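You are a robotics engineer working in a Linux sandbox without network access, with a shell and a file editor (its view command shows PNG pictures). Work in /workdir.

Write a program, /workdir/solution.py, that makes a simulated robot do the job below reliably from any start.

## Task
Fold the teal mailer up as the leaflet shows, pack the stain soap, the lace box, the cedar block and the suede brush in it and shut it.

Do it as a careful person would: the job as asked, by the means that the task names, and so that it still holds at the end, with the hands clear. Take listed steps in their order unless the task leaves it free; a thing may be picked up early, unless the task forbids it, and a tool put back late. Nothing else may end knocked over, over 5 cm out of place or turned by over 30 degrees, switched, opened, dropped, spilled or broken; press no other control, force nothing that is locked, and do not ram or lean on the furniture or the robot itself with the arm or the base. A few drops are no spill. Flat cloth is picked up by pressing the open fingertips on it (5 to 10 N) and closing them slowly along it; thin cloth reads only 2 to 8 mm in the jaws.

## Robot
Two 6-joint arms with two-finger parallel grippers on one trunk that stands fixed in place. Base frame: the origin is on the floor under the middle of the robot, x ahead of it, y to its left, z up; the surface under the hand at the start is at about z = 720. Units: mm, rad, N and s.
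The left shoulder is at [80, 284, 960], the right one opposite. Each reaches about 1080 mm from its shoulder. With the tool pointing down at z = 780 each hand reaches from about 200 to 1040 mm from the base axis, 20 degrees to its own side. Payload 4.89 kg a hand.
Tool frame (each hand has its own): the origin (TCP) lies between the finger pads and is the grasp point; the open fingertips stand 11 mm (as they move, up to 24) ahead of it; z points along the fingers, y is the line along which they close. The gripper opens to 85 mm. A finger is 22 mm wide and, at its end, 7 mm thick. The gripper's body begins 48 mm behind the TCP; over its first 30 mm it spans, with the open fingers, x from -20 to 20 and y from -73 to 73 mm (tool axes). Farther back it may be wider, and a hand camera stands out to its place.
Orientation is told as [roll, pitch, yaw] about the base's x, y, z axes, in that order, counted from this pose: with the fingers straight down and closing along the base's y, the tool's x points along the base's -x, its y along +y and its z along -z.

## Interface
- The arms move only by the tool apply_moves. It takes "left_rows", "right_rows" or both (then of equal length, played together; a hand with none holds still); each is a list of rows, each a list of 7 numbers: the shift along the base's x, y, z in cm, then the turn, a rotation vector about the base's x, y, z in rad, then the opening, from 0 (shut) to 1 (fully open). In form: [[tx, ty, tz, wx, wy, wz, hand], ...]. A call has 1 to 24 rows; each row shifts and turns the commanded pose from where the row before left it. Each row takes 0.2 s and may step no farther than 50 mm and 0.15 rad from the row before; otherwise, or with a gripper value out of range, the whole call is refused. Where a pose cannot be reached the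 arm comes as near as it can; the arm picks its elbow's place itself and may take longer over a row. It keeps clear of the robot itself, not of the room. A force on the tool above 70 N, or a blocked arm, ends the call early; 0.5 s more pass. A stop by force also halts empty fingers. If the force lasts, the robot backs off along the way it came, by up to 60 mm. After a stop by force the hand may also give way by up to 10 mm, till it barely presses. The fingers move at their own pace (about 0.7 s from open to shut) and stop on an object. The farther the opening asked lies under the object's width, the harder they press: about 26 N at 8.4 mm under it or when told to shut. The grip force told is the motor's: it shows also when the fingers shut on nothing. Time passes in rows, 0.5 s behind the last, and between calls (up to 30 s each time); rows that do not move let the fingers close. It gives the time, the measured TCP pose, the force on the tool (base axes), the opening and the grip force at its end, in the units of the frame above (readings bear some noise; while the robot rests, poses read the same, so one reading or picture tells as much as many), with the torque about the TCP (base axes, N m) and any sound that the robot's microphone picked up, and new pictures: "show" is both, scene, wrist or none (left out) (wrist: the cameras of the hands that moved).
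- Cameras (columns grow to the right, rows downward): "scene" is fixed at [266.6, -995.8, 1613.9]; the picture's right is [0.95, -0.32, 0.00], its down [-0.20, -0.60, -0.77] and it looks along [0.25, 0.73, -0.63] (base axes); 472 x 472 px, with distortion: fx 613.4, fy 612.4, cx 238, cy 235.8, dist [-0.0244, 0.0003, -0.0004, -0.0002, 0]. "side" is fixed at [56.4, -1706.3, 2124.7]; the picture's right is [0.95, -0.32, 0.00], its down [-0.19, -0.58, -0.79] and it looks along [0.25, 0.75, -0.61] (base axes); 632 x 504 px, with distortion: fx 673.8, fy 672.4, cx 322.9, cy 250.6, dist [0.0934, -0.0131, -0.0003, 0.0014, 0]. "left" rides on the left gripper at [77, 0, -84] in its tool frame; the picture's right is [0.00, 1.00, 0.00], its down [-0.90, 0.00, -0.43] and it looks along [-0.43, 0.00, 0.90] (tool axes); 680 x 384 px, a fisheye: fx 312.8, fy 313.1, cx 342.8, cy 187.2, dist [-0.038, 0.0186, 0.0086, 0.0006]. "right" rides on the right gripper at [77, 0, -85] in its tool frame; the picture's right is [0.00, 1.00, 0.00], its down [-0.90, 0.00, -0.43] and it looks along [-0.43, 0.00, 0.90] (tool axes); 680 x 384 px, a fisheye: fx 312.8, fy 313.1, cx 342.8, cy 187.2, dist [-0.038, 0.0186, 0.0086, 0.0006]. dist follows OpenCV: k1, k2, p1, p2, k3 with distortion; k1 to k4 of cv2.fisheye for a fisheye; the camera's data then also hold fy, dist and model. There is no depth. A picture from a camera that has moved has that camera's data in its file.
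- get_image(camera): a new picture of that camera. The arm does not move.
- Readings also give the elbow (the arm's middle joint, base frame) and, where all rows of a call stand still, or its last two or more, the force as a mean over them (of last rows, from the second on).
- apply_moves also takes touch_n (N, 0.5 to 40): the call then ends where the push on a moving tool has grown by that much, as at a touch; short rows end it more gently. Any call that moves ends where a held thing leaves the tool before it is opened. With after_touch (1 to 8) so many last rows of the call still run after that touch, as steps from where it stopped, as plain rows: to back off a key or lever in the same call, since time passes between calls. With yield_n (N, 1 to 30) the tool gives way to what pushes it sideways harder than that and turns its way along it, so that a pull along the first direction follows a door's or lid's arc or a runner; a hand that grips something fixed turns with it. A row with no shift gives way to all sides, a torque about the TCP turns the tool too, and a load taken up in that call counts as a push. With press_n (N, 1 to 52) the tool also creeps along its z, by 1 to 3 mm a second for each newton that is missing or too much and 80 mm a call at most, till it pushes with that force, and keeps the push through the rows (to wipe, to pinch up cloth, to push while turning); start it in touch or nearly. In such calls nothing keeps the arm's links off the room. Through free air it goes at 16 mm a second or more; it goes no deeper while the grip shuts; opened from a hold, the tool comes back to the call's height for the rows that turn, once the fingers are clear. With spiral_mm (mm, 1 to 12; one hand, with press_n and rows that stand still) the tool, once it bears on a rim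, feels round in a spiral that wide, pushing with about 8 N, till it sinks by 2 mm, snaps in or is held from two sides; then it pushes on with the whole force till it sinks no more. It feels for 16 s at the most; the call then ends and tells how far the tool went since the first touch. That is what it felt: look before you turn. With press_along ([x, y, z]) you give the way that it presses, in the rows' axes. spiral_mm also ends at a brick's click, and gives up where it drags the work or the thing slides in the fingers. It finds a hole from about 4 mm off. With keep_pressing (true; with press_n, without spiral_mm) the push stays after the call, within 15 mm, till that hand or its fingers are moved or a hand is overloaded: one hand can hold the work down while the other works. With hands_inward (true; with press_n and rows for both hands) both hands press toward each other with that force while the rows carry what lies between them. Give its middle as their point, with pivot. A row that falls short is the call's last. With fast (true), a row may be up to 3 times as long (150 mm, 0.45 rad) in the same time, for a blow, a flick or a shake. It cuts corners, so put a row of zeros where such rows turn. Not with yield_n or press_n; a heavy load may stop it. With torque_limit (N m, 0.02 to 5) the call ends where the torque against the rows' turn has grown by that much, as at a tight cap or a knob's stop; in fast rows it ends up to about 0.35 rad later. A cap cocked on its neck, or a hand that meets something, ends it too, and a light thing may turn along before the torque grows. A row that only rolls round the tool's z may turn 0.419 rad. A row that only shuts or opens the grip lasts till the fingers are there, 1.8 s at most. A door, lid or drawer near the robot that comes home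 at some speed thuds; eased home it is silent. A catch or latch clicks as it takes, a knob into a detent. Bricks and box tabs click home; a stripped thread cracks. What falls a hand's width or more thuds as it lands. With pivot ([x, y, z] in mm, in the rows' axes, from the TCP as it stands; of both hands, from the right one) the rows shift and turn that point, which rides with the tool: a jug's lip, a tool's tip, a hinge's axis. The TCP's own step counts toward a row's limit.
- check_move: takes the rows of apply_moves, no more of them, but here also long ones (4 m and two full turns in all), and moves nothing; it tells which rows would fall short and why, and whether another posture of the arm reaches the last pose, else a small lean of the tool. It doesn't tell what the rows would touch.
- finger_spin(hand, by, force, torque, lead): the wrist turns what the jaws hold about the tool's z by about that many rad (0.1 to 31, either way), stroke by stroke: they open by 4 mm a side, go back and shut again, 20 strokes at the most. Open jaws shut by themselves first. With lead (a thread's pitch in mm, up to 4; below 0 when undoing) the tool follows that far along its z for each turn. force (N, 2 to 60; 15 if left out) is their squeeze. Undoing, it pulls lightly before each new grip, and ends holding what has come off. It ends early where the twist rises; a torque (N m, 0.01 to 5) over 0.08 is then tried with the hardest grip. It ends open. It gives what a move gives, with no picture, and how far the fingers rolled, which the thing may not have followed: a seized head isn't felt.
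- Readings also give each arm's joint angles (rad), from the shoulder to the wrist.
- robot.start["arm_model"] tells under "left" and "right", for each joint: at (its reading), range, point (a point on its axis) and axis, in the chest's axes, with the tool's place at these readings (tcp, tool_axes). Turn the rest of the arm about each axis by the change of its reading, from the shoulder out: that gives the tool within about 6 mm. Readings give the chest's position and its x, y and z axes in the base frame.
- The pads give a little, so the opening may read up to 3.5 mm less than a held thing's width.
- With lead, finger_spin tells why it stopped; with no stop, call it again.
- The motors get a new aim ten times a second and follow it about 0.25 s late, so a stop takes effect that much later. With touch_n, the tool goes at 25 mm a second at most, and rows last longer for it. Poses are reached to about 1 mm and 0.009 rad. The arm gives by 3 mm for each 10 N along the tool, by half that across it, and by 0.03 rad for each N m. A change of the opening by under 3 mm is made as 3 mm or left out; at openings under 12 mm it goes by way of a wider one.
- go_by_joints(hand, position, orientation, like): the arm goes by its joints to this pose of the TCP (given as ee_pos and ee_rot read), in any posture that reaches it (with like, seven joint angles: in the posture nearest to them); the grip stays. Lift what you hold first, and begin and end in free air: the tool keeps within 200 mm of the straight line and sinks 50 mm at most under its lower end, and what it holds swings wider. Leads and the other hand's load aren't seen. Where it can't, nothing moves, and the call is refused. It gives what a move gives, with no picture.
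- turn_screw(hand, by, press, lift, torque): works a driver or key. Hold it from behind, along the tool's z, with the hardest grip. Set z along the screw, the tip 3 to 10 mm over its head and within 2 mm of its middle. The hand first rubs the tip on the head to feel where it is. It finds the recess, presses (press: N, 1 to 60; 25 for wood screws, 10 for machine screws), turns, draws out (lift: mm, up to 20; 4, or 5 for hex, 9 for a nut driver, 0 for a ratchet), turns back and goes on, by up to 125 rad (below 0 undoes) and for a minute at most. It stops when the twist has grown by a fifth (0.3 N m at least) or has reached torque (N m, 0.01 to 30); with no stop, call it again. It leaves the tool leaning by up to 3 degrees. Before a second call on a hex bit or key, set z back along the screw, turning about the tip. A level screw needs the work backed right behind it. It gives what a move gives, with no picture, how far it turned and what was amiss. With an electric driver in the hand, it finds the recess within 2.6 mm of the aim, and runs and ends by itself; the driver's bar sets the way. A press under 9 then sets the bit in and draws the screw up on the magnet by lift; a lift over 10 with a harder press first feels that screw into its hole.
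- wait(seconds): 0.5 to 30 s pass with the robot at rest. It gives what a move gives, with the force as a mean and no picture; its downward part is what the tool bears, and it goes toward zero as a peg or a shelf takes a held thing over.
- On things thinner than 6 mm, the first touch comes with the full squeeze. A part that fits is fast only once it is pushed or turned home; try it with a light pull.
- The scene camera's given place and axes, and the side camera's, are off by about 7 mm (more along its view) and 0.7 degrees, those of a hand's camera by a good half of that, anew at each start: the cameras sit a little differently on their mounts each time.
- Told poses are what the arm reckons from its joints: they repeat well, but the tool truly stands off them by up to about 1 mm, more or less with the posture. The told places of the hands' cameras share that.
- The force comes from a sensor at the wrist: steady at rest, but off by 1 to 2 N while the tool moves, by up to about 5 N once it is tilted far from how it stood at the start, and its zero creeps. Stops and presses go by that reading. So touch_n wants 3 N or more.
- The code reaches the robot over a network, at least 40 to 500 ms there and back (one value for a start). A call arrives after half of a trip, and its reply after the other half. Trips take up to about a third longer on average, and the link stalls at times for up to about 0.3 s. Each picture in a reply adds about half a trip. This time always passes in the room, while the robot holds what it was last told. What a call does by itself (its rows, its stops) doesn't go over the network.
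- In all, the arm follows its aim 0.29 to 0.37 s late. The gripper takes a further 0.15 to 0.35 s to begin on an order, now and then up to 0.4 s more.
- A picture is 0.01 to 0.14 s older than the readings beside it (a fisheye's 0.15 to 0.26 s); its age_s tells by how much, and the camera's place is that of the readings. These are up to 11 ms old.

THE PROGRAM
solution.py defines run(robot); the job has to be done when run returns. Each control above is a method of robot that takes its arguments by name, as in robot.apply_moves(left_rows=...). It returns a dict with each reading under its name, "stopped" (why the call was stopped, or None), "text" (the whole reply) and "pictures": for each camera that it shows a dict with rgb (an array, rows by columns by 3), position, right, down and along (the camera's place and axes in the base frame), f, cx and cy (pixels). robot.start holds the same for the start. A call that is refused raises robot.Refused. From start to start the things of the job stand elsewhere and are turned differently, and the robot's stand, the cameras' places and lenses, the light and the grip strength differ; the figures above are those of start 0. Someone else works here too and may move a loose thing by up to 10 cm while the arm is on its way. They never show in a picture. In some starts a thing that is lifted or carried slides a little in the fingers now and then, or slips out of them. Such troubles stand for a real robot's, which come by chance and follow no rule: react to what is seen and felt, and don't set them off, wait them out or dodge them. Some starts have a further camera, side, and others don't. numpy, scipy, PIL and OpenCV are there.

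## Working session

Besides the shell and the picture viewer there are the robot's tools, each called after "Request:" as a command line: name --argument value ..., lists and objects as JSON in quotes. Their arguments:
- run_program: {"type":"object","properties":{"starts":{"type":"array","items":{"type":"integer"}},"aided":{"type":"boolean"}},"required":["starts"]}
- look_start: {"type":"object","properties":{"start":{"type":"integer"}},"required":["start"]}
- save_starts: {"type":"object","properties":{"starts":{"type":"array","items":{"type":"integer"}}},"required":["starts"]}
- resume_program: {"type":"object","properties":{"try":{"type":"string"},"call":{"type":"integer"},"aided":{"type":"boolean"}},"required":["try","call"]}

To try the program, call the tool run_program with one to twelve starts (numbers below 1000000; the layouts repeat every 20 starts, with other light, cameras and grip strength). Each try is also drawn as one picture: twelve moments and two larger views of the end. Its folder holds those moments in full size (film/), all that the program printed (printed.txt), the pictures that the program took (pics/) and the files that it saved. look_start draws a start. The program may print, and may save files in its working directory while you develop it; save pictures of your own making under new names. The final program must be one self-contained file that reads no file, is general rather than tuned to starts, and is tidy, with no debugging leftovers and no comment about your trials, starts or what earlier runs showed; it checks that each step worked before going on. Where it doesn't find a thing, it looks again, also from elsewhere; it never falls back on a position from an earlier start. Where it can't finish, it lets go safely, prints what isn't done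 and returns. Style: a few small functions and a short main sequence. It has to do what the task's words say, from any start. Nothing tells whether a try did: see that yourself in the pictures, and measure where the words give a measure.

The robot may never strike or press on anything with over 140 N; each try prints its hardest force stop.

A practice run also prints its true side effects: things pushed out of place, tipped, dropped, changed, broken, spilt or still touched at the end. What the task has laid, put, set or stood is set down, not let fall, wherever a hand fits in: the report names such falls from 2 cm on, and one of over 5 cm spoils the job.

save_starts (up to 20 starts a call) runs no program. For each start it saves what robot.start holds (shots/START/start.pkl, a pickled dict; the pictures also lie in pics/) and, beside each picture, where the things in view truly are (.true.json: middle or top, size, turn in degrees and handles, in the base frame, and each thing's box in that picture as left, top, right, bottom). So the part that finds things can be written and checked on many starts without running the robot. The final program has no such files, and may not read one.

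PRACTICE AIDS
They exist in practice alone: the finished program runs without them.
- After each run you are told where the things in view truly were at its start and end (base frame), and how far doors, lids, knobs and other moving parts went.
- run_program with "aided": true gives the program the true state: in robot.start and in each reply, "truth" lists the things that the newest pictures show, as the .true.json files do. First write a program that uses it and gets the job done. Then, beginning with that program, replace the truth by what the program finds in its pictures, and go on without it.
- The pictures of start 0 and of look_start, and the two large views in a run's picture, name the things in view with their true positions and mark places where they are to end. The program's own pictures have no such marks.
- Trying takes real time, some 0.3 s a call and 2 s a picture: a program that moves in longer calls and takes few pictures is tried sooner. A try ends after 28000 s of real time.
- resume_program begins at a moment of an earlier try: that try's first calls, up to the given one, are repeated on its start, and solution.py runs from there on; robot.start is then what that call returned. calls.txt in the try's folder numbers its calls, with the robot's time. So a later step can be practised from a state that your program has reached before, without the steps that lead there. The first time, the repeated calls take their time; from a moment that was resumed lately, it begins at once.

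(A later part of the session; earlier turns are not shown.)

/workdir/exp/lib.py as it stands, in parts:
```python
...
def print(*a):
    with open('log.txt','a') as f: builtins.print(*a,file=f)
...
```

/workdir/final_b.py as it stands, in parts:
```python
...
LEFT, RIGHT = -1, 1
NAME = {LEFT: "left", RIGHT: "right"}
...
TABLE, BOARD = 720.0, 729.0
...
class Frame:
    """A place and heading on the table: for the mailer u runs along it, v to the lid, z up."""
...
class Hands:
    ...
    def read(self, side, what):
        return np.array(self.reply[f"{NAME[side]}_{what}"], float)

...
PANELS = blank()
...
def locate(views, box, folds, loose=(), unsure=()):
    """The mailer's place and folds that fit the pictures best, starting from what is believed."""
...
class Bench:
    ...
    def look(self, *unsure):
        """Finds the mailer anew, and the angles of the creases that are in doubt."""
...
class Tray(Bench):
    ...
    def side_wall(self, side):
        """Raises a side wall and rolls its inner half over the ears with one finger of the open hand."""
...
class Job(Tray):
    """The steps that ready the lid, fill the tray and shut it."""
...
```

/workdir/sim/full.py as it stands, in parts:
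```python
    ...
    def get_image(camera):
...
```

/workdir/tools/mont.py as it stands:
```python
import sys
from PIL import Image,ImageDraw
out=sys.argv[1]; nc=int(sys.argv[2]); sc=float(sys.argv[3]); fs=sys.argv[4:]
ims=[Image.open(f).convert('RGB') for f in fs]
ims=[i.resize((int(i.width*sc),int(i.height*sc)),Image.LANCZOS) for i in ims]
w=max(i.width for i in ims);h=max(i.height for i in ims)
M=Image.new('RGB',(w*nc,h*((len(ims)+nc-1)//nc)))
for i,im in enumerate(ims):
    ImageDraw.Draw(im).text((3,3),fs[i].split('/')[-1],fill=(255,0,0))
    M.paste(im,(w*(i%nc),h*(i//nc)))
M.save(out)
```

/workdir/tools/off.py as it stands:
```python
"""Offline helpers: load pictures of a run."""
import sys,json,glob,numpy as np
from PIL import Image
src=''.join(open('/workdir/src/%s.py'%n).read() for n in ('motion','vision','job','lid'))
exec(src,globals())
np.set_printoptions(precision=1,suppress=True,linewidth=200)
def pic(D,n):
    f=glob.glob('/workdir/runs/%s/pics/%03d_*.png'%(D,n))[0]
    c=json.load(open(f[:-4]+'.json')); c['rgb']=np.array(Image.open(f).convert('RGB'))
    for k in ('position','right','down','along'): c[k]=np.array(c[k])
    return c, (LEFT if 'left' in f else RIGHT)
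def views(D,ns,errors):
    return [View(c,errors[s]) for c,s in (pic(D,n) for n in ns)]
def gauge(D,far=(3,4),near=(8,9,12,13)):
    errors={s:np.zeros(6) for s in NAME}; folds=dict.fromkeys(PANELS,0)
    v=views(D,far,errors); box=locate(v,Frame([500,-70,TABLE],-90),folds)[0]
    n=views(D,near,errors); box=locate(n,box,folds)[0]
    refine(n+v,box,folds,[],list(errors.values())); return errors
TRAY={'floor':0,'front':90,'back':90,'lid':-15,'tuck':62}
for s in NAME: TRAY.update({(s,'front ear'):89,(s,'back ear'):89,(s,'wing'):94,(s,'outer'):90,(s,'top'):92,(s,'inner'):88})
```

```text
truly, at the start (base frame, mm): teal mailer middle [391.0, -76.0, 721.0], turned -119.0 degrees; stain soap middle [406.0, 249.0, 738.0], turned 22.0 degrees; teal mailer inside top [395.0, -78.0, 723.0], turned -119.0 degrees; lace box middle [375.0, 317.0, 737.0], turned 16.0 degrees; cedar block middle [359.0, 390.0, 737.0], turned 22.0 degrees; suede brush middle [328.0, 457.0, 737.0], turned 16.0 degrees; goods board middle [367.0, 353.0, 724.0], turned 19.0 degrees; teal mailer left back ear middle [528.0, -11.0, 721.0], turned to 0.0 degrees (shut 90.0, open 0.0); teal mailer left inner wall middle [483.0, 93.0, 721.0], turned to 0.0 degrees (shut 90.0, open 0.0); teal mailer left wall top middle [468.0, 65.0, 721.0], turned to 0.0 degrees (shut 90.0, open 0.0); teal mailer left outer wall middle [452.0, 36.0, 721.0], turned to 0.0 degrees (shut 90.0, open 0.0); teal mailer left lid wing middle [602.0, -67.0, 721.0], turned to 0.0 degrees (shut 90.0, open 0.0); leaflet middle [789.0, -69.0, 853.0], turned -88.0 degrees; teal mailer left front ear middle [371.0, 74.0, 721.0], turned to -0.0 degrees (shut 90.0, open 0.0); teal mailer back wall middle [471.0, -119.0, 721.0], turned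 to -0.0 degrees (shut 90.0, open 0.0); teal mailer lid middle [549.0, -161.0, 721.0], turned to -0.0 degrees (shut 90.0, open 0.0)
truly, at the end (base frame, mm): teal mailer middle [477.0, -122.0, 721.0], turned -90.0 degrees; stain soap middle [507.0, -159.0, 732.0], turned -90.0 degrees; teal mailer inside top [481.0, -122.0, 723.0], turned -90.0 degrees; lace box middle [449.0, -160.0, 731.0], turned -89.0 degrees; cedar block middle [448.0, -85.0, 731.0], turned -91.0 degrees; suede brush middle [507.0, -83.0, 731.0], turned -91.0 degrees; teal mailer lid middle [477.0, -122.0, 777.0], turned to 91.0 degrees (shut 90.0, open 0.0); teal mailer front wall middle [415.0, -122.0, 750.0], turned to 89.2 degrees (shut 90.0, open 0.0); teal mailer tuck flap middle [418.0, -122.0, 749.0], turned to 88.6 degrees (shut 90.0, open 0.0); teal mailer right wall top middle [476.0, -217.0, 780.0], turned to 89.4 degrees (shut 90.0, open 0.0); teal mailer left wall top middle [477.0, -27.0, 780.0], turned to 88.6 degrees (shut 90.0, open 0.0); teal mailer right lid wing middle [476.0, -207.0, 756.0], turned to 94.7 degrees (shut 90.0, open 0.0); teal mailer left lid wing middle [477.0, -37.0, 756.0], turned to 94.6 degrees (shut 90.0, open 0.0); teal mailer right front ear middle [442.0, -217.0, 750.0], turned to 89.5 degrees (shut 90.0, open 0.0); teal mailer right inner wall middle [476.0, -213.0, 751.0], turned to 89.9 degrees (shut 90.0, open 0.0); teal mailer left front ear middle [442.0, -27.0, 750.0], turned to 89.5 degrees (shut 90.0, open 0.0)
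truly, parts that move: teal mailer left back ear turns from 90 (shut) to 0 (open) degrees: 0 at the start, -4.5 to 157.6 on the way, 89.5 at the end; teal mailer left inner wall turns from 90 (shut) to 0 (open) degrees: 0 at the start, 0 to 122 on the way, 90.7 at the end; teal mailer left wall top turns from 90 (shut) to 0 (open) degrees: 0 at the start, -0.4 to 90.1 on the way, 88.6 at the end; teal mailer left outer wall turns from 90 (shut) to 0 (open) degrees: 0 at the start, 0 to 90.5 on the way, 89.5 at the end; teal mailer left lid wing turns from 90 (shut) to 0 (open) degrees: 0 at the start, 0 to 168.1 on the way, 94.6 at the end; teal mailer left front ear turns from 90 (shut) to 0 (open) degrees: -0 at the start, -0 to 160.7 on the way, 89.5 at the end; teal mailer back wall turns from 90 (shut) to 0 (open) degrees: -0 at the start, -0 to 137.5 on the way, 91.2 at the end; teal mailer lid turns from 90 (shut) to 0 (open) degrees: -0 at the start, -36.7 to 91.1 on the way, 91 at the end
The mailer is folded, packed and shut.

start 311: the program ran to its end; ended at 866 s after 479 calls; force stops 0; side effects: none; picture: runs/066_start311/film.png
truly, at the start (base frame, mm): teal mailer middle [416.0, -31.0, 721.0], turned -115.0 degrees; stain soap middle [594.0, 328.0, 738.0], turned 77.0 degrees; teal mailer inside top [420.0, -33.0, 723.0], turned -115.0 degrees; lace box middle [521.0, 341.0, 737.0], turned 71.0 degrees; cedar block middle [452.0, 369.0, 737.0], turned 77.0 degrees; suede brush middle [379.0, 382.0, 737.0], turned 71.0 degrees; teal mailer left back ear middle [549.0, 42.0, 721.0], turned to 0.0 degrees (shut 90.0, open 0.0); teal mailer left lid wing middle [626.0, -9.0, 721.0], turned to 0.0 degrees (shut 90.0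, open 0.0); teal mailer back wall middle [498.0, -69.0, 721.0], turned to -0.0 degrees (shut 90.0, open 0.0); teal mailer lid middle [579.0, -107.0, 721.0], turned to 0.0 degrees (shut 90.0, open 0.0); leaflet middle [800.0, -12.0, 853.0], turned -85.0 degrees; teal mailer left outer wall middle [471.0, 85.0, 721.0], turned to 0.0 degrees (shut 90.0, open 0.0); teal mailer left wall top middle [484.0, 114.0, 721.0], turned to 0.0 degrees (shut 90.0, open 0.0); teal mailer tuck flap middle [656.0, -143.0, 721.0], turned to -0.0 degrees (shut 90.0, open 0.0); teal mailer left inner wall middle [498.0, 143.0, 721.0], turned to 0.0 degrees (shut 90.0, open 0.0); teal mailer right lid wing middle [534.0, -206.0, 721.0], turned to 0.0 degrees (shut 90.0, open 0.0)
truly, at the end (base frame, mm): teal mailer middle [491.0, -81.0, 721.0], turned -92.0 degrees; stain soap middle [519.0, -119.0, 732.0], turned 88.0 degrees; teal mailer inside top [495.0, -81.0, 723.0], turned -92.0 degrees; lace box middle [465.0, -120.0, 731.0], turned 89.0 degrees; cedar block middle [467.0, -41.0, 731.0], turned 89.0 degrees; suede brush middle [525.0, -43.0, 731.0], turned 88.0 degrees; teal mailer lid middle [491.0, -81.0, 777.0], turned to 91.0 degrees (shut 90.0, open 0.0); teal mailer front wall middle [429.0, -79.0, 750.0], turned to 89.2 degrees (shut 90.0, open 0.0); teal mailer tuck flap middle [432.0, -79.0, 749.0], turned to 88.5 degrees (shut 90.0, open 0.0); teal mailer right wall top middle [488.0, -176.0, 780.0], turned to 90.2 degrees (shut 90.0, open 0.0); teal mailer left wall top middle [493.0, 14.0, 780.0], turned to 89.4 degrees (shut 90.0, open 0.0); teal mailer right lid wing middle [488.0, -166.0, 756.0], turned to 94.6 degrees (shut 90.0, open 0.0); teal mailer left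 lid wing middle [493.0, 4.0, 756.0], turned to 95.0 degrees (shut 90.0, open 0.0); teal mailer right front ear middle [454.0, -175.0, 750.0], turned to 89.5 degrees (shut 90.0, open 0.0); teal mailer left front ear middle [459.0, 15.0, 750.0], turned to 89.5 degrees (shut 90.0, open 0.0); teal mailer right inner wall middle [488.0, -172.0, 751.0], turned to 89.1 degrees (shut 90.0, open 0.0)
truly, parts that move: teal mailer left back ear turns from 90 (shut) to 0 (open) degrees: 0 at the start, -5.9 to 157.4 on the way, 89.5 at the end; teal mailer left lid wing turns from 90 (shut) to 0 (open) degrees: 0 at the start, 0 to 167.7 on the way, 95 at the end; teal mailer back wall turns from 90 (shut) to 0 (open) degrees: -0 at the start, -0 to 138.4 on the way, 91.2 at the end; teal mailer lid turns from 90 (shut) to 0 (open) degrees: 0 at the start, -36.8 to 91.1 on the way, 91 at the end; teal mailer left outer wall turns from 90 (shut) to 0 (open) degrees: 0 at the start, 0 to 90.4 on the way, 89.5 at the end; teal mailer left wall top turns from 90 (shut) to 0 (open) degrees: 0 at the start, -0.4 to 90.9 on the way, 89.4 at the end; teal mailer tuck flap turns from 90 (shut) to 0 (open) degrees: -0 at the start, -0 to 113.6 on the way, 88.5 at the end; teal mailer left inner wall turns from 90 (shut) to 0 (open) degrees: 0 at the start, 0 to 127.4 on the way, 89.9 at the end
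pack: the cedar block stayed behind
The mailer is folded, packed and shut.

start 313: the program ran to its end; ended at 832 s after 455 calls; force stops 0; side effects: none; picture: runs/066_start313/film.png
truly, at the start (base frame, mm): teal mailer middle [578.0, -114.0, 721.0], turned -118.0 degrees; stain soap middle [527.0, 296.0, 738.0], turned -85.0 degrees; teal mailer inside top [582.0, -116.0, 723.0], turned -118.0 degrees; lace box middle [601.0, 307.0, 737.0], turned -91.0 degrees; cedar block middle [675.0, 302.0, 737.0], turned -85.0 degrees; suede brush middle [749.0, 313.0, 737.0], turned -91.0 degrees; teal mailer front wall middle [498.0, -73.0, 721.0], turned to 0.0 degrees (shut 90.0, open 0.0); teal mailer right outer wall middle [519.0, -227.0, 721.0], turned to 0.0 degrees (shut 90.0, open 0.0); teal mailer right front ear middle [443.0, -181.0, 721.0], turned to -0.0 degrees (shut 90.0, open 0.0); teal mailer back wall middle [659.0, -156.0, 721.0], turned to -0.0 degrees (shut 90.0, open 0.0); teal mailer right wall top middle [504.0, -256.0, 721.0], turned to 0.0 degrees (shut 90.0, open 0.0); goods board middle [638.0, 305.0, 724.0], turned -88.0 degrees; teal mailer right back ear middle [601.0, -264.0, 721.0], turned to 0.0 degrees (shut 90.0, open 0.0); teal mailer left outer wall middle [637.0, -1.0, 721.0], turned to 0.0 degrees (shut 90.0, open 0.0); teal mailer right inner wall middle [490.0, -284.0, 721.0], turned to 0.0 degrees (shut 90.0, open 0.0); teal mailer left front ear middle [556.0, 35.0, 721.0], turned to -0.0 degrees (shut 90.0, open 0.0)
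truly, at the end (base frame, mm): teal mailer middle [545.0, -79.0, 721.0], turned -89.0 degrees; stain soap middle [572.0, -115.0, 732.0], turned -89.0 degrees; teal mailer inside top [549.0, -79.0, 723.0], turned -89.0 degrees; lace box middle [519.0, -118.0, 731.0], turned -90.0 degrees; cedar block middle [515.0, -43.0, 731.0], turned -89.0 degrees; suede brush middle [574.0, -38.0, 731.0], turned -89.0 degrees; teal mailer lid middle [545.0, -79.0, 777.0], turned to 91.0 degrees (shut 90.0, open 0.0); teal mailer front wall middle [483.0, -80.0, 750.0], turned to 89.2 degrees (shut 90.0, open 0.0); teal mailer tuck flap middle [486.0, -80.0, 749.0], turned to 88.6 degrees (shut 90.0, open 0.0); teal mailer right wall top middle [546.0, -174.0, 779.0], turned to 91.5 degrees (shut 90.0, open 0.0); teal mailer left wall top middle [544.0, 16.0, 780.0], turned to 89.4 degrees (shut 90.0, open 0.0); teal mailer right lid wing middle [546.0, -164.0, 756.0], turned to 94.6 degrees (shut 90.0, open 0.0); teal mailer left lid wing middle [544.0, 6.0, 756.0], turned to 95.6 degrees (shut 90.0, open 0.0); teal mailer right front ear middle [511.0, -174.0, 750.0], turned to 89.5 degrees (shut 90.0, open 0.0); teal mailer left front ear middle [509.0, 16.0, 750.0], turned to 89.5 degrees (shut 90.0, open 0.0); teal mailer right inner wall middle [546.0, -170.0, 751.0], turned to 87.8 degrees (shut 90.0, open 0.0)
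truly, parts that move: teal mailer front wall turns from 90 (shut) to 0 (open) degrees: 0 at the start, 0 to 133.6 on the way, 89.2 at the end; teal mailer right outer wall turns from 90 (shut) to 0 (open) degrees: 0 at the start, 0 to 90.6 on the way, 89.5 at the end; teal mailer right front ear turns from 90 (shut) to 0 (open) degrees: -0 at the start, -0 to 161.3 on the way, 89.5 at the end; teal mailer back wall turns from 90 (shut) to 0 (open) degrees: -0 at the start, -0 to 137.7 on the way, 91.3 at the end; teal mailer right wall top turns from 90 (shut) to 0 (open) degrees: 0 at the start, 0 to 92.9 on the way, 91.5 at the end; teal mailer right back ear turns from 90 (shut) to 0 (open) degrees: 0 at the start, -4.8 to 154.8 on the way, 89.6 at the end; teal mailer left outer wall turns from 90 (shut) to 0 (open) degrees: 0 at the start, 0 to 90.4 on the way, 89.5 at the end; teal mailer right inner wall turns from 90 (shut) to 0 (open) degrees: 0 at the start, 0 to 138.7 on the way, 87.8 at the end
The mailer is folded, packed and shut.

start 314: the program ran to its end; ended at 809 s after 481 calls; force stops 0; side effects: none; picture: runs/066_start314/film.png
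truly, at the start (base frame, mm): teal mailer middle [484.0, 30.0, 721.0], turned -177.0 degrees; stain soap middle [469.0, 281.0, 738.0], turned -68.0 degrees; teal mailer inside top [484.0, 26.0, 723.0], turned -177.0 degrees; lace box middle [537.0, 313.0, 737.0], turned -74.0 degrees; cedar block middle [609.0, 329.0, 737.0], turned -68.0 degrees; suede brush middle [677.0, 361.0, 737.0], turned -74.0 degrees; teal mailer left back ear middle [610.0, -53.0, 721.0], turned to 0.0 degrees (shut 90.0, open 0.0); teal mailer left outer wall middle [611.0, 36.0, 721.0], turned to 0.0 degrees (shut 90.0, open 0.0); teal mailer left wall top middle [644.0, 37.0, 721.0], turned to 0.0 degrees (shut 90.0, open 0.0); teal mailer left lid wing middle [600.0, -146.0, 721.0], turned to 0.0 degrees (shut 90.0, open 0.0); teal mailer left inner wall middle [675.0, 39.0, 721.0], turned to 0.0 degrees (shut 90.0, open 0.0); teal mailer back wall middle [488.0, -60.0, 721.0], turned to -0.0 degrees (shut 90.0, open 0.0); teal mailer lid middle [492.0, -149.0, 721.0], turned to 0.0 degrees (shut 90.0, open 0.0); teal mailer left front ear middle [602.0, 125.0, 721.0], turned to -0.0 degrees (shut 90.0, open 0.0); leaflet middle [852.0, -68.0, 853.0], turned -89.0 degrees; teal mailer front wall middle [480.0, 120.0, 721.0], turned to 0.0 degrees (shut 90.0, open 0.0)
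truly, at the end (base frame, mm): teal mailer middle [538.0, -94.0, 721.0], turned -91.0 degrees; stain soap middle [564.0, -127.0, 732.0], turned -92.0 degrees; teal mailer inside top [542.0, -94.0, 723.0], turned -91.0 degrees; lace box middle [510.0, -131.0, 731.0], turned -94.0 degrees; cedar block middle [513.0, -57.0, 731.0], turned -91.0 degrees; suede brush middle [569.0, -53.0, 740.0], turned -92.0 degrees; teal mailer lid middle [538.0, -94.0, 777.0], turned to 91.0 degrees (shut 90.0, open 0.0); teal mailer front wall middle [476.0, -93.0, 750.0], turned to 89.2 degrees (shut 90.0, open 0.0); teal mailer tuck flap middle [479.0, -93.0, 749.0], turned to 88.6 degrees (shut 90.0, open 0.0); teal mailer left wall top middle [539.0, 2.0, 780.0], turned to 90.3 degrees (shut 90.0, open 0.0); teal mailer right wall top middle [536.0, -189.0, 780.0], turned to 86.7 degrees (shut 90.0, open 0.0); teal mailer left lid wing middle [539.0, -8.0, 756.0], turned to 94.5 degrees (shut 90.0, open 0.0); teal mailer right lid wing middle [536.0, -179.0, 756.0], turned to 94.9 degrees (shut 90.0, open 0.0); teal mailer left front ear middle [505.0, 2.0, 750.0], turned to 89.5 degrees (shut 90.0, open 0.0); teal mailer right front ear middle [502.0, -188.0, 750.0], turned to 89.5 degrees (shut 90.0, open 0.0); teal mailer left inner wall middle [539.0, -2.0, 751.0], turned to 89.0 degrees (shut 90.0, open 0.0)
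truly, parts that move: teal mailer left back ear turns from 90 (shut) to 0 (open) degrees: 0 at the start, -5.2 to 158.9 on the way, 89.5 at the end; teal mailer left outer wall turns from 90 (shut) to 0 (open) degrees: 0 at the start, 0 to 90.4 on the way, 89.5 at the end; teal mailer left wall top turns from 90 (shut) to 0 (open) degrees: 0 at the start, -0.4 to 91.5 on the way, 90.3 at the end; teal mailer left lid wing turns from 90 (shut) to 0 (open) degrees: 0 at the start, 0 to 168.2 on the way, 94.5 at the end; teal mailer left inner wall turns from 90 (shut) to 0 (open) degrees: 0 at the start, 0 to 129 on the way, 89 at the end; teal mailer back wall turns from 90 (shut) to 0 (open) degrees: -0 at the start, -0 to 138 on the way, 91.3 at the end; teal mailer lid turns from 90 (shut) to 0 (open) degrees: 0 at the start, -35.2 to 91 on the way, 91 at the end; teal mailer left front ear turns from 90 (shut) to 0 (open) degrees: -0 at the start, -3 to 159.2 on the way, 89.5 at the end
pack: the stain soap stayed behind
The mailer is folded, packed and shut.

start 316: the program ran to its end; ended at 1150 s after 553 calls; force stops 0; side effects: none; picture: runs/066_start316/film.png
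truly, at the start (base frame, mm): teal mailer middle [565.0, 46.0, 721.0], turned -81.0 degrees; stain soap middle [596.0, 380.0, 738.0], turned -105.0 degrees; teal mailer inside top [569.0, 46.0, 723.0], turned -81.0 degrees; lace box middle [669.0, 364.0, 737.0], turned -111.0 degrees; cedar block middle [737.0, 334.0, 737.0], turned -105.0 degrees; suede brush middle [810.0, 318.0, 737.0], turned -111.0 degrees; teal mailer right back ear middle [672.0, -62.0, 721.0], turned to 0.0 degrees (shut 90.0, open 0.0); teal mailer right outer wall middle [585.0, -80.0, 721.0], turned to 0.0 degrees (shut 90.0, open 0.0); teal mailer right wall top middle [590.0, -112.0, 721.0], turned to 0.0 degrees (shut 90.0, open 0.0); teal mailer right inner wall middle [595.0, -144.0, 721.0], turned to 0.0 degrees (shut 90.0, open 0.0); teal mailer right lid wing middle [761.0, -34.0, 721.0], turned to 0.0 degrees (shut 90.0, open 0.0); teal mailer right front ear middle [496.0, -89.0, 721.0], turned to -0.0 degrees (shut 90.0, open 0.0); teal mailer back wall middle [655.0, 59.0, 721.0], turned to -0.0 degrees (shut 90.0, open 0.0); teal mailer lid middle [743.0, 73.0, 721.0], turned to 0.0 degrees (shut 90.0, open 0.0); teal mailer front wall middle [476.0, 32.0, 721.0], turned to 0.0 degrees (shut 90.0, open 0.0); teal mailer tuck flap middle [827.0, 86.0, 721.0], turned to -0.0 degrees (shut 90.0, open 0.0)
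truly, at the end (base frame, mm): teal mailer middle [553.0, -84.0, 721.0], turned -92.0 degrees; stain soap middle [583.0, -123.0, 732.0], turned -92.0 degrees; teal mailer inside top [557.0, -84.0, 723.0], turned -92.0 degrees; lace box middle [525.0, -120.0, 731.0], turned -92.0 degrees; cedar block middle [528.0, -46.0, 731.0], turned -93.0 degrees; suede brush middle [586.0, -46.0, 731.0], turned -93.0 degrees; teal mailer lid middle [553.0, -84.0, 777.0], turned to 91.0 degrees (shut 90.0, open 0.0); teal mailer front wall middle [491.0, -82.0, 750.0], turned to 89.2 degrees (shut 90.0, open 0.0); teal mailer tuck flap middle [494.0, -82.0, 749.0], turned to 88.6 degrees (shut 90.0, open 0.0); teal mailer left wall top middle [556.0, 11.0, 779.0], turned to 91.4 degrees (shut 90.0, open 0.0); teal mailer right wall top middle [549.0, -179.0, 780.0], turned to 89.5 degrees (shut 90.0, open 0.0); teal mailer left lid wing middle [556.0, 1.0, 756.0], turned to 95.0 degrees (shut 90.0, open 0.0); teal mailer right lid wing middle [549.0, -169.0, 756.0], turned to 95.8 degrees (shut 90.0, open 0.0); teal mailer left front ear middle [522.0, 12.0, 750.0], turned to 89.5 degrees (shut 90.0, open 0.0); teal mailer right front ear middle [515.0, -178.0, 750.0], turned to 89.5 degrees (shut 90.0, open 0.0); teal mailer left inner wall middle [556.0, 7.0, 751.0], turned to 87.9 degrees (shut 90.0, open 0.0)
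truly, parts that move: teal mailer right back ear turns from 90 (shut) to 0 (open) degrees: 0 at the start, -6.1 to 156.1 on the way, 89.5 at the end; teal mailer right outer wall turns from 90 (shut) to 0 (open) degrees: 0 at the start, 0 to 90.5 on the way, 89.5 at the end; teal mailer right wall top turns from 90 (shut) to 0 (open) degrees: 0 at the start, 0 to 90.9 on the way, 89.5 at the end; teal mailer right inner wall turns from 90 (shut) to 0 (open) degrees: 0 at the start, 0 to 137.2 on the way, 89.8 at the end; teal mailer right lid wing turns from 90 (shut) to 0 (open) degrees: 0 at the start, 0 to 169.1 on the way, 95.8 at the end; teal mailer right front ear turns from 90 (shut) to 0 (open) degrees: -0 at the start, -0 to 162.1 on the way, 89.5 at the end; teal mailer back wall turns from 90 (shut) to 0 (open) degrees: -0 at the start, -0 to 138.5 on the way, 91.3 at the end; teal mailer lid turns from 90 (shut) to 0 (open) degrees: 0 at the start, -35 to 91.1 on the way, 91 at the end
pack: the stain soap slipped out of the fingers
The mailer is folded, packed and shut.

start 317: the program ran to its end; ended at 830 s after 456 calls; force stops 0; side effects: none; picture: runs/066_start317/film.png
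truly, at the start (base frame, mm): teal mailer middle [501.0, -99.0, 721.0], turned -118.0 degrees; stain soap middle [448.0, 331.0, 738.0], turned -100.0 degrees; teal mailer inside top [504.0, -101.0, 723.0], turned -118.0 degrees; lace box middle [521.0, 322.0, 737.0], turned -106.0 degrees; cedar block middle [592.0, 298.0, 737.0], turned -100.0 degrees; suede brush middle [666.0, 289.0, 737.0], turned -106.0 degrees; teal mailer back wall middle [581.0, -142.0, 721.0], turned to -0.0 degrees (shut 90.0, open 0.0); teal mailer lid middle [659.0, -184.0, 721.0], turned to -0.0 degrees (shut 90.0, open 0.0); teal mailer right back ear middle [521.0, -249.0, 721.0], turned to 0.0 degrees (shut 90.0, open 0.0); teal mailer left back ear middle [638.0, -34.0, 721.0], turned to 0.0 degrees (shut 90.0, open 0.0); teal mailer right lid wing middle [608.0, -280.0, 721.0], turned to 0.0 degrees (shut 90.0, open 0.0); teal mailer left lid wing middle [712.0, -90.0, 721.0], turned to 0.0 degrees (shut 90.0, open 0.0); teal mailer right outer wall middle [440.0, -211.0, 721.0], turned to 0.0 degrees (shut 90.0, open 0.0); teal mailer left outer wall middle [562.0, 13.0, 721.0], turned to 0.0 degrees (shut 90.0, open 0.0); teal mailer tuck flap middle [734.0, -225.0, 721.0], turned to -0.0 degrees (shut 90.0, open 0.0); teal mailer front wall middle [422.0, -56.0, 721.0], turned to 0.0 degrees (shut 90.0, open 0.0)
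truly, at the end (base frame, mm): teal mailer middle [552.0, -83.0, 721.0], turned -91.0 degrees; stain soap middle [578.0, -121.0, 732.0], turned -91.0 degrees; teal mailer inside top [556.0, -83.0, 723.0], turned -91.0 degrees; lace box middle [524.0, -119.0, 731.0], turned -94.0 degrees; cedar block middle [526.0, -45.0, 731.0], turned -91.0 degrees; suede brush middle [584.0, -42.0, 731.0], turned -91.0 degrees; teal mailer lid middle [552.0, -83.0, 777.0], turned to 91.0 degrees (shut 90.0, open 0.0); teal mailer front wall middle [490.0, -81.0, 750.0], turned to 89.2 degrees (shut 90.0, open 0.0); teal mailer tuck flap middle [493.0, -82.0, 749.0], turned to 88.5 degrees (shut 90.0, open 0.0); teal mailer right wall top middle [550.0, -178.0, 780.0], turned to 89.8 degrees (shut 90.0, open 0.0); teal mailer left wall top middle [554.0, 12.0, 779.0], turned to 92.2 degrees (shut 90.0, open 0.0); teal mailer right lid wing middle [550.0, -167.0, 756.0], turned to 96.9 degrees (shut 90.0, open 0.0); teal mailer left lid wing middle [554.0, 3.0, 756.0], turned to 94.1 degrees (shut 90.0, open 0.0); teal mailer right front ear middle [516.0, -177.0, 750.0], turned to 89.5 degrees (shut 90.0, open 0.0); teal mailer left front ear middle [519.0, 13.0, 750.0], turned to 89.5 degrees (shut 90.0, open 0.0); teal mailer right inner wall middle [550.0, -174.0, 751.0], turned to 89.5 degrees (shut 90.0, open 0.0)
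truly, parts that move: teal mailer back wall turns from 90 (shut) to 0 (open) degrees: -0 at the start, -0 to 138.1 on the way, 91.3 at the end; teal mailer lid turns from 90 (shut) to 0 (open) degrees: -0 at the start, -35.6 to 91.2 on the way, 91 at the end; teal mailer right back ear turns from 90 (shut) to 0 (open) degrees: 0 at the start, -5.4 to 157.9 on the way, 89.6 at the end; teal mailer left back ear turns from 90 (shut) to 0 (open) degrees: 0 at the start, -5.4 to 156.7 on the way, 89.5 at the end; teal mailer right lid wing turns from 90 (shut) to 0 (open) degrees: 0 at the start, 0 to 169.9 on the way, 96.9 at the end; teal mailer left lid wing turns from 90 (shut) to 0 (open) degrees: 0 at the start, -1.4 to 165.4 on the way, 94.1 at the end; teal mailer right outer wall turns from 90 (shut) to 0 (open) degrees: 0 at the start, 0 to 90.5 on the way, 89.5 at the end; teal mailer left outer wall turns from 90 (shut) to 0 (open) degrees: 0 at the start, 0 to 90.5 on the way, 89.5 at the end
The mailer is folded, packed and shut.

start 319: the program ran to its end; ended at 916 s after 504 calls; force stops 0; side effects: none; picture: runs/066_start319/film.png
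truly, at the start (base frame, mm): teal mailer middle [438.0, -106.0, 721.0], turned -129.0 degrees; stain soap middle [539.0, 186.0, 738.0], turned -15.0 degrees; teal mailer inside top [441.0, -108.0, 723.0], turned -129.0 degrees; lace box middle [554.0, 259.0, 737.0], turned -21.0 degrees; cedar block middle [584.0, 327.0, 737.0], turned -15.0 degrees; suede brush middle [599.0, 400.0, 737.0], turned -21.0 degrees; goods board middle [569.0, 293.0, 724.0], turned -18.0 degrees; teal mailer left back ear middle [584.0, -66.0, 721.0], turned to 0.0 degrees (shut 90.0, open 0.0); teal mailer left outer wall middle [518.0, -6.0, 721.0], turned to 0.0 degrees (shut 90.0, open 0.0); teal mailer left wall top middle [538.0, 19.0, 721.0], turned to 0.0 degrees (shut 90.0, open 0.0); teal mailer left inner wall middle [558.0, 44.0, 721.0], turned to 0.0 degrees (shut 90.0, open 0.0); teal mailer back wall middle [509.0, -162.0, 721.0], turned to -0.0 degrees (shut 90.0, open 0.0); teal mailer left lid wing middle [647.0, -134.0, 721.0], turned to 0.0 degrees (shut 90.0, open 0.0); leaflet middle [819.0, -4.0, 853.0], turned -84.0 degrees; teal mailer left front ear middle [445.0, 46.0, 721.0], turned to -0.0 degrees (shut 90.0, open 0.0); teal mailer lid middle [579.0, -217.0, 721.0], turned to 0.0 degrees (shut 90.0, open 0.0)
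truly, at the end (base frame, mm): teal mailer middle [509.0, -185.0, 721.0], turned -91.0 degrees; stain soap middle [538.0, -224.0, 732.0], turned -92.0 degrees; teal mailer inside top [513.0, -185.0, 723.0], turned -91.0 degrees; lace box middle [480.0, -224.0, 731.0], turned -92.0 degrees; cedar block middle [482.0, -146.0, 731.0], turned -92.0 degrees; suede brush middle [542.0, -149.0, 731.0], turned -92.0 degrees; teal mailer lid middle [509.0, -185.0, 777.0], turned to 91.0 degrees (shut 90.0, open 0.0); teal mailer front wall middle [447.0, -184.0, 750.0], turned to 89.2 degrees (shut 90.0, open 0.0); teal mailer tuck flap middle [450.0, -184.0, 749.0], turned to 88.5 degrees (shut 90.0, open 0.0); teal mailer right wall top middle [506.0, -280.0, 779.0], turned to 92.0 degrees (shut 90.0, open 0.0); teal mailer left wall top middle [511.0, -90.0, 779.0], turned to 92.9 degrees (shut 90.0, open 0.0); teal mailer right lid wing middle [506.0, -270.0, 756.0], turned to 94.7 degrees (shut 90.0, open 0.0); teal mailer left lid wing middle [511.0, -100.0, 756.0], turned to 95.3 degrees (shut 90.0, open 0.0); teal mailer right front ear middle [472.0, -279.0, 750.0], turned to 89.5 degrees (shut 90.0, open 0.0); teal mailer left front ear middle [476.0, -89.0, 750.0], turned to 89.5 degrees (shut 90.0, open 0.0); teal mailer right inner wall middle [506.0, -276.0, 751.0], turned to 87.3 degrees (shut 90.0, open 0.0)
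truly, parts that move: teal mailer left back ear turns from 90 (shut) to 0 (open) degrees: 0 at the start, -5.8 to 156.6 on the way, 89.5 at the end; teal mailer left outer wall turns from 90 (shut) to 0 (open) degrees: 0 at the start, 0 to 90.4 on the way, 89.5 at the end; teal mailer left wall top turns from 90 (shut) to 0 (open) degrees: 0 at the start, -0.4 to 94.4 on the way, 92.9 at the end; teal mailer left inner wall turns from 90 (shut) to 0 (open) degrees: 0 at the start, 0 to 127.7 on the way, 86.3 at the end; teal mailer back wall turns from 90 (shut) to 0 (open) degrees: -0 at the start, -0 to 138.4 on the way, 91.3 at the end; teal mailer left lid wing turns from 90 (shut) to 0 (open) degrees: 0 at the start, 0 to 166.8 on the way, 95.3 at the end; teal mailer left front ear turns from 90 (shut) to 0 (open) degrees: -0 at the start, -0 to 160.4 on the way, 89.5 at the end; teal mailer lid turns from 90 (shut) to 0 (open) degrees: 0 at the start, -34.8 to 91.1 on the way, 91 at the end
pack: the cedar block slipped out of the fingers
The mailer is folded, packed and shut.
```

View /workdir/runs/066_start301/film.png

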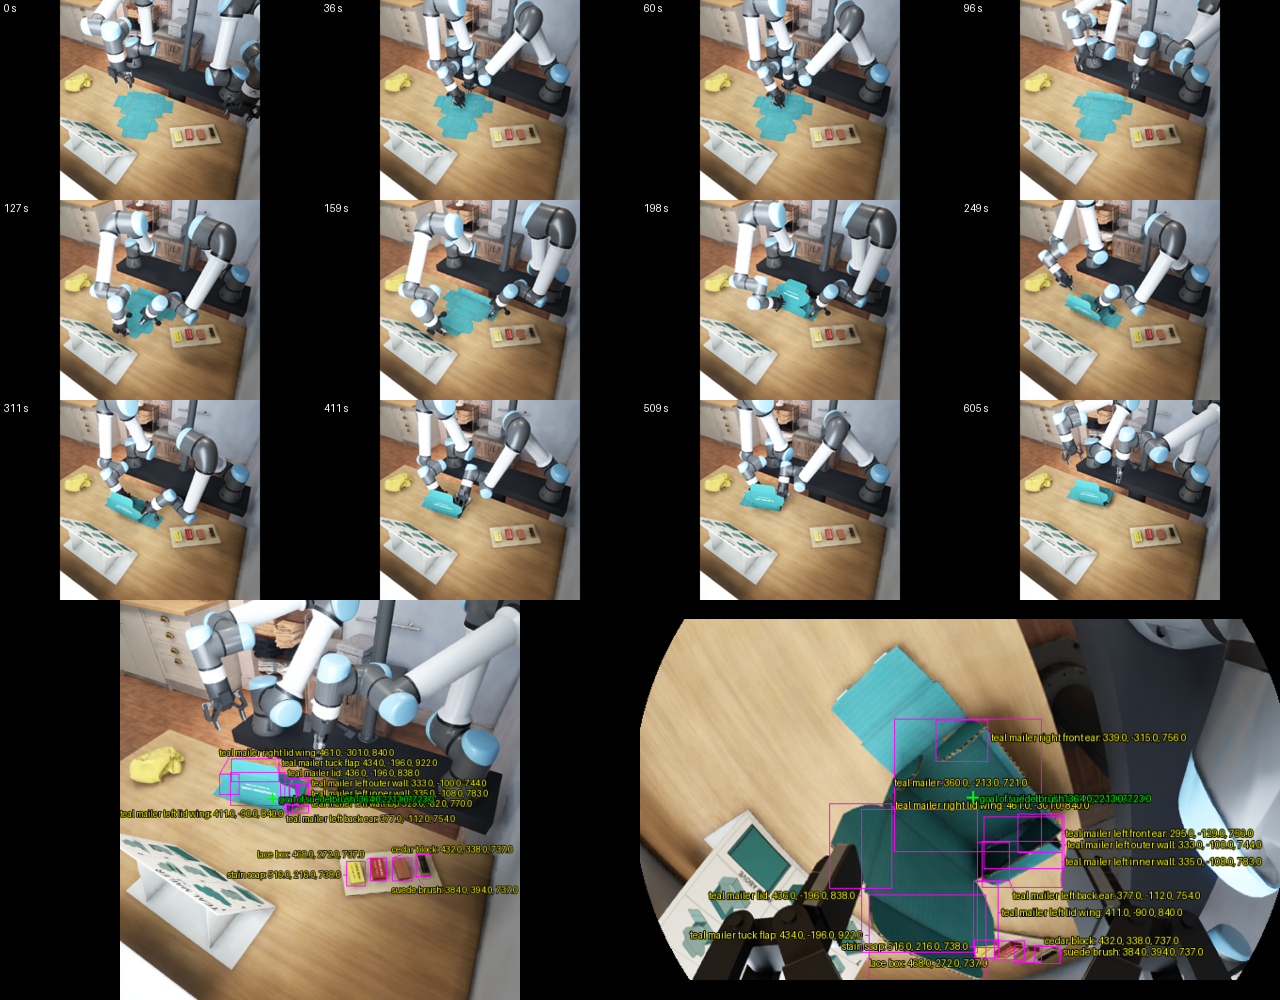

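```bash
cd /workdir && ls runs/066_start301/pics | grep png | wc -l; ls runs/066_start301/pics | grep png | tr '\n' ' ' | cut -c1-1500; echo; head -5 runs/066_start301/calls.txt; cat runs/066_start301/pics/010_*.json | head -c 900
```

```text
38
000_left.png 000_right.png 000_scene.png 000_side.png 003_left.png 004_right.png 008_left.png 009_right.png 012_left.png 013_right.png 064_left.png 065_right.png 075_left.png 076_right.png 118_left.png 119_right.png 137_left.png 138_right.png 148_left.png 149_right.png 169_left.png 170_right.png 189_left.png 190_right.png 218_left.png 219_right.png 235_left.png 236_right.png 250_left.png 251_right.png 303_left.png 304_right.png 318_left.png 319_right.png 329_left.png 330_right.png 340_left.png 341_right.png 

1 2.0 s apply_moves
2 3.1 s wait
3 3.3 s get_image
4 3.5 s get_image
5 11.8 s apply_movescat: 'runs/066_start301/pics/010_*.json': No such file or directory
```

```bash
cd /workdir && cat > tools/t301.py <<'E'
exec(open('/workdir/tools/off.py').read())
D='066_start301'; errors=gauge(D); print(errors)
T={int(l.split()[0]):l.split()[1] for l in open('/workdir/runs/%s/calls.txt'%D) if l[0].isdigit()}
folds=dict.fromkeys(PANELS,0); box=Frame([377,-123,TABLE],-70); loose={"front","back","lid","tuck"}
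W=((LEFT,'outer'),(LEFT,'inner'))
steps=[(12,{}),(64,{'front':80}),(75,{}),(118,{'back':53}),(137,{'back':80}),(148,{}),(169,{(1,'front ear'):89,(1,'back ear'):89}),(189,{(-1,'front ear'):89,(-1,'back ear'):89})]+[(n,W) for n in (218,235,250,303,318,329,340)]
for n,e in steps:
    if isinstance(e,dict): folds.update(e)
    v=views(D,(n,n+1),errors); box,folds,fit=locate(v,box,folds,loose,tuple(e))
    print(n,box.origin[:2],round(box.yaw,1),fit,{k:round(folds[k]) for k in (*W,(LEFT,'top'),'front','back','lid',(-1,'front ear'),(-1,'back ear'))}.values())
E
python3 tools/t301.py; P=runs/066_start301/pics; python3 tools/mont.py out/m.png 2 1 $P/189_left.png $P/190_right.png $P/218_left.png $P/219_right.png $P/235_left.png $P/236_right.png $P/250_left.png $P/251_right.png; sed -n '186,225p' runs/066_start301/calls.txt | tr '\n' ';'
```

```text
{-1: array([ 0.2,  1.3, -4.1,  0.1, -0.2,  0.4]), 1: array([ 2.3,  1.5,  5.9,  0.1,  0.1, -0.1])}
12 [ 375.5 -122.7] -69.8 271.0 dict_values([0, 0, 0, -1, -1, 1, 0, 0])
64 [ 386.3 -122. ] -71.7 275.0 dict_values([0, 0, 0, 73, 0, 1, 0, 0])
75 [356.9 -83.6] -90.2 242.0 dict_values([0, 0, 0, 72, -1, 1, 0, 0])
118 [356.  -80.9] -90.8 227.5 dict_values([0, 0, 0, 72, 51, 6, 0, 0])
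137 [355.7 -79. ] -90.9 227.5 dict_values([0, 0, 0, 72, 81, 7, 0, 0])
148 [ 470.9 -152.9] -89.8 230.0 dict_values([0, 0, 0, 72, 72, 6, 0, 0])
169 [ 471.8 -151.5] -89.8 224.5 dict_values([0, 0, 0, 73, 81, 8, 0, 0])
189 [ 474.5 -156.6] -87.4 232.0 dict_values([0, 0, 0, 73, 81, 8, 94, 91])
218 [ 459.5 -183. ] -80.4 182.5 dict_values([98, 9, 0, 73, 80, 7, 94, 91])
235 [ 436.8 -199.7] -75.9 185.0 dict_values([96, 16, 0, 74, 79, 7, 94, 91])
250 [ 418.8 -218.3] -70.2 220.5 dict_values([95, 16, 0, 74, 78, 6, 94, 91])
303 [ 362.3 -201.3] -79.3 171.5 dict_values([88, 40, 0, 75, 79, 7, 94, 91])
318 [ 356.4 -209.6] -76.5 182.0 dict_values([84, 44, 0, 74, 78, 7, 94, 91])
329 [ 356.7 -211.8] -76.5 187.0 dict_values([72, 63, 0, 74, 78, 7, 94, 91])
340 [ 357.4 -213.1] -76.6 196.5 dict_values([65, 75, 0, 73, 78, 7, 94, 91])
186 394.1 s apply_moves;187 395.1 s apply_moves;188 400.1 s apply_moves;189 403.2 s apply_moves;190 405.9 s apply_moves;191 408.4 s apply_moves;192 410.6 s apply_moves;193 412.7 s apply_moves;194 413.9 s apply_moves;195 417.0 s apply_moves;196 418.1 s wait;197 418.2 s get_image;198 418.4 s get_image;199 424.4 s apply_moves;200 425.4 s apply_moves;201 427.6 s apply_moves;202 428.7 s apply_moves;203 433.7 s apply_moves;204 437.4 s apply_moves;205 440.1 s apply_moves;206 442.7 s apply_moves;207 444.4 s apply_moves;208 446.6 s apply_moves;209 449.8 s apply_moves;210 450.9 s wait;211 451.1 s get_image;212 451.3 s get_image;213 457.3 s apply_moves;214 458.4 s apply_moves;215 461.7 s apply_moves;216 462.7 s apply_moves;217 463.8 s apply_moves;218 469.5 s apply_moves;219 472.4 s apply_moves;220 475.6 s apply_moves;221 477.7 s apply_moves;222 479.9 s apply_moves;223 483.2 s apply_moves;224 484.6 s apply_moves;225 486.1 s apply_moves;
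```

View /workdir/out/m.png

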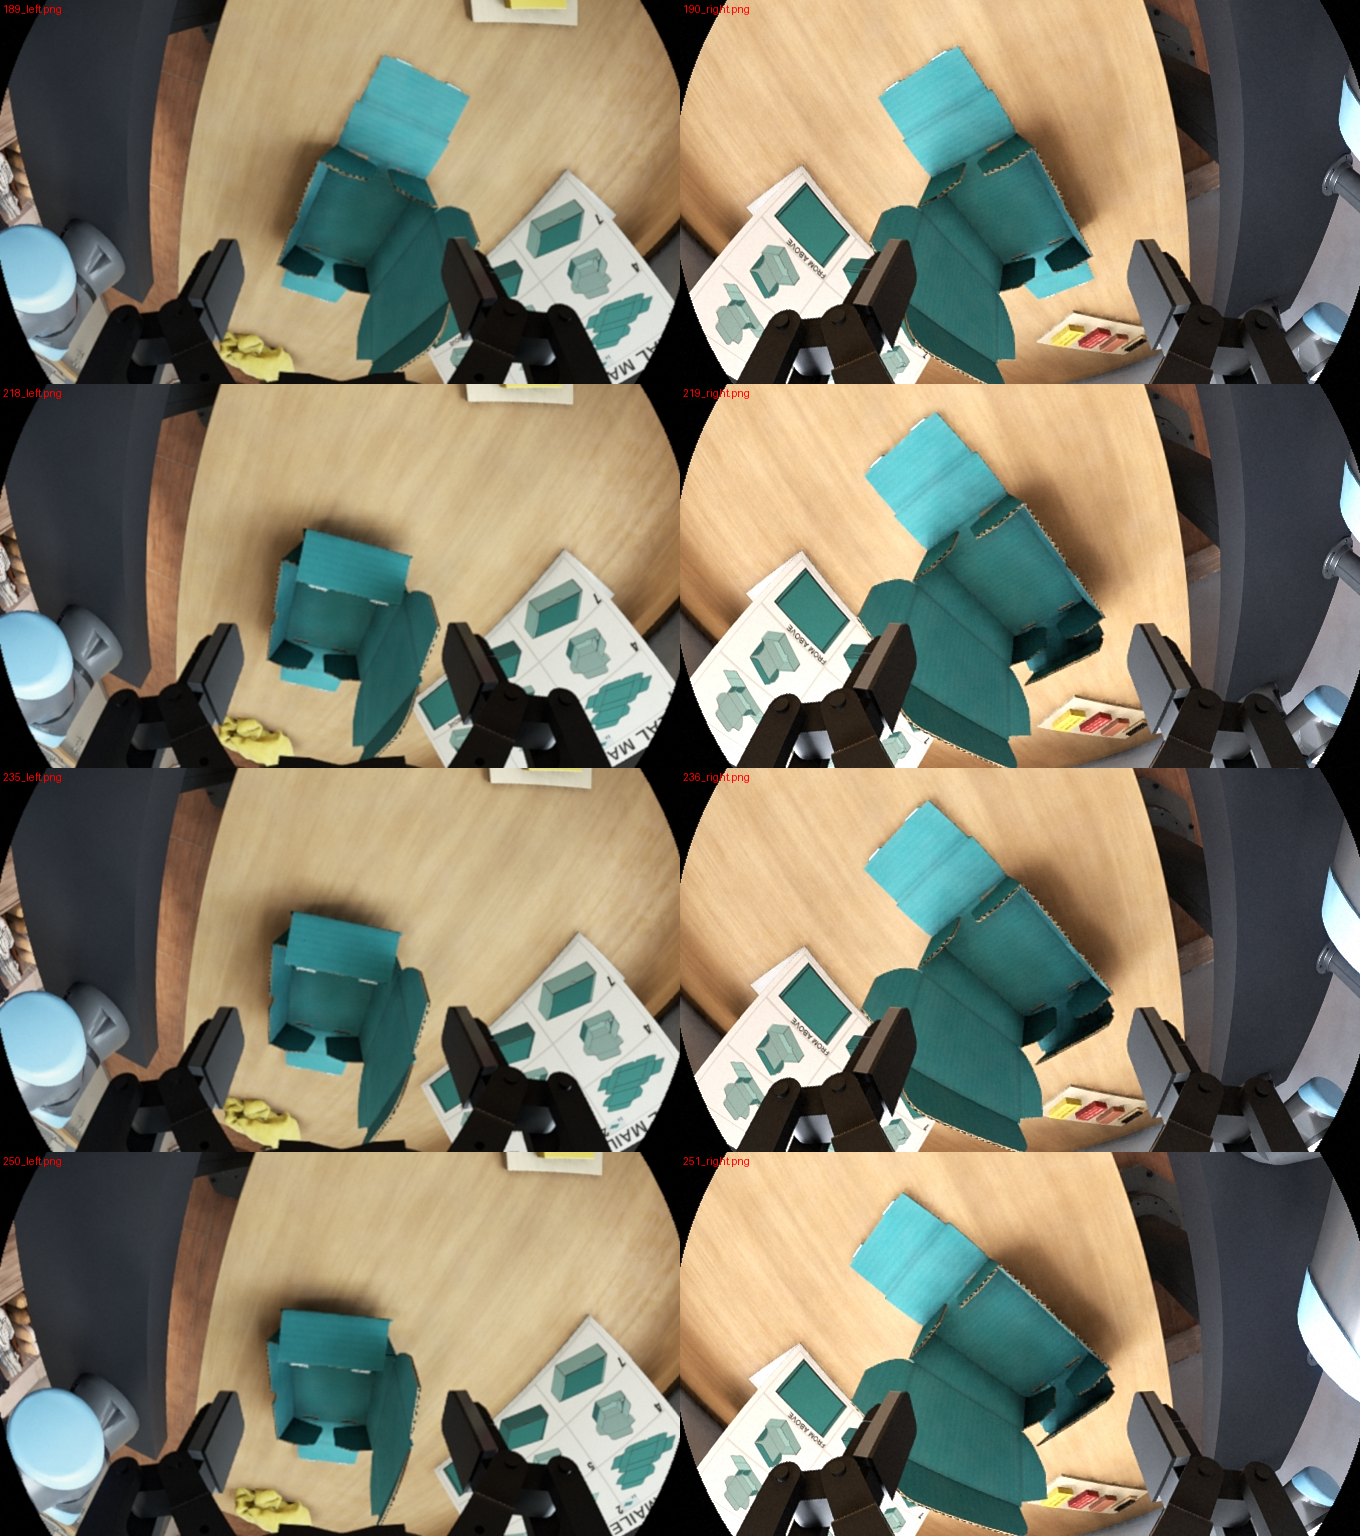

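```bash
cd /workdir && grep get_image runs/066_start301/calls.txt | tr '\n' ';'; echo; sed -n '170,199p' runs/066_start301/calls.txt | awk '{printf "%s:%s ",$1,$2}'; cat > exp/state.py <<'E'
def restored(robot):
    j = Job(robot); j.box = Frame([474.5,-156.6,720],-87.4)
    j.folds.update({'front':73,'back':81,'lid':8,'tuck':22}); j.folds.update({(s,e):89 for s in NAME for e in ('front ear','back ear')})
    j.errors[-1][:]=[0.2,1.3,-4.1,0.1,-0.2,0.4]; j.errors[1][:]=[2.3,1.5,5.9,0.1,0.1,-0.1]
    return j
E
cat > exp/r4.py <<'E'
ONLY=('LIW','LOW','LWT','FW','BW','LFE','LBE')
DBG={'raised':('right','left'),'roll':('right','left')}
class Spy:
    def __init__(s,r): s.r=r
    def __getattr__(s,k): return getattr(s.r,k)
    def apply_moves(s,**k):
        r=s.r.apply_moves(**k); j=JOB[0]; j.hands.reply=r
        dbg(j,'call%d'%len(k.get('left_rows') or k.get('right_rows')),cams=('right',) if r['stopped'] else ())
        return r
JOB=[]
def run(robot):
    j = restored(Spy(robot)); JOB.append(j); j.look()
    try: j.side_wall(LEFT)
    except Failed as e: log('FAILED',e)
    for c in ('scene','side','left','right'): robot.get_image(camera=c)
    j.look((LEFT,'outer'),(LEFT,'inner'))
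E
./mk r4
```

```text
3 3.3 s get_image;4 3.5 s get_image;7 13.1 s get_image;8 13.3 s get_image;11 16.3 s get_image;12 16.6 s get_image;51 97.3 s get_image;52 97.5 s get_image;60 114.1 s get_image;61 114.3 s get_image;95 177.8 s get_image;96 178.0 s get_image;111 218.0 s get_image;112 218.2 s get_image;120 237.3 s get_image;121 237.6 s get_image;138 281.5 s get_image;139 281.7 s get_image;156 327.4 s get_image;157 327.6 s get_image;182 383.4 s get_image;183 383.7 s get_image;197 418.2 s get_image;198 418.4 s get_image;211 451.1 s get_image;212 451.3 s get_image;261 534.2 s get_image;262 534.5 s get_image;275 565.9 s get_image;276 566.2 s get_image;285 585.4 s get_image;286 585.6 s get_image;295 604.9 s get_image;296 605.1 s get_image;
170:353.8 171:355.9 172:358.5 173:363.3 174:369.7 175:371.1 176:373.2 177:375.5 178:377.1 179:379.2 180:382.1 181:383.3 182:383.4 183:383.7 184:389.4 185:390.4 186:394.1 187:395.1 188:400.1 189:403.2 190:405.9 191:408.4 192:410.6 193:412.7 194:413.9 195:417.0 196:418.1 197:418.2 198:418.4 199:424.4 
```

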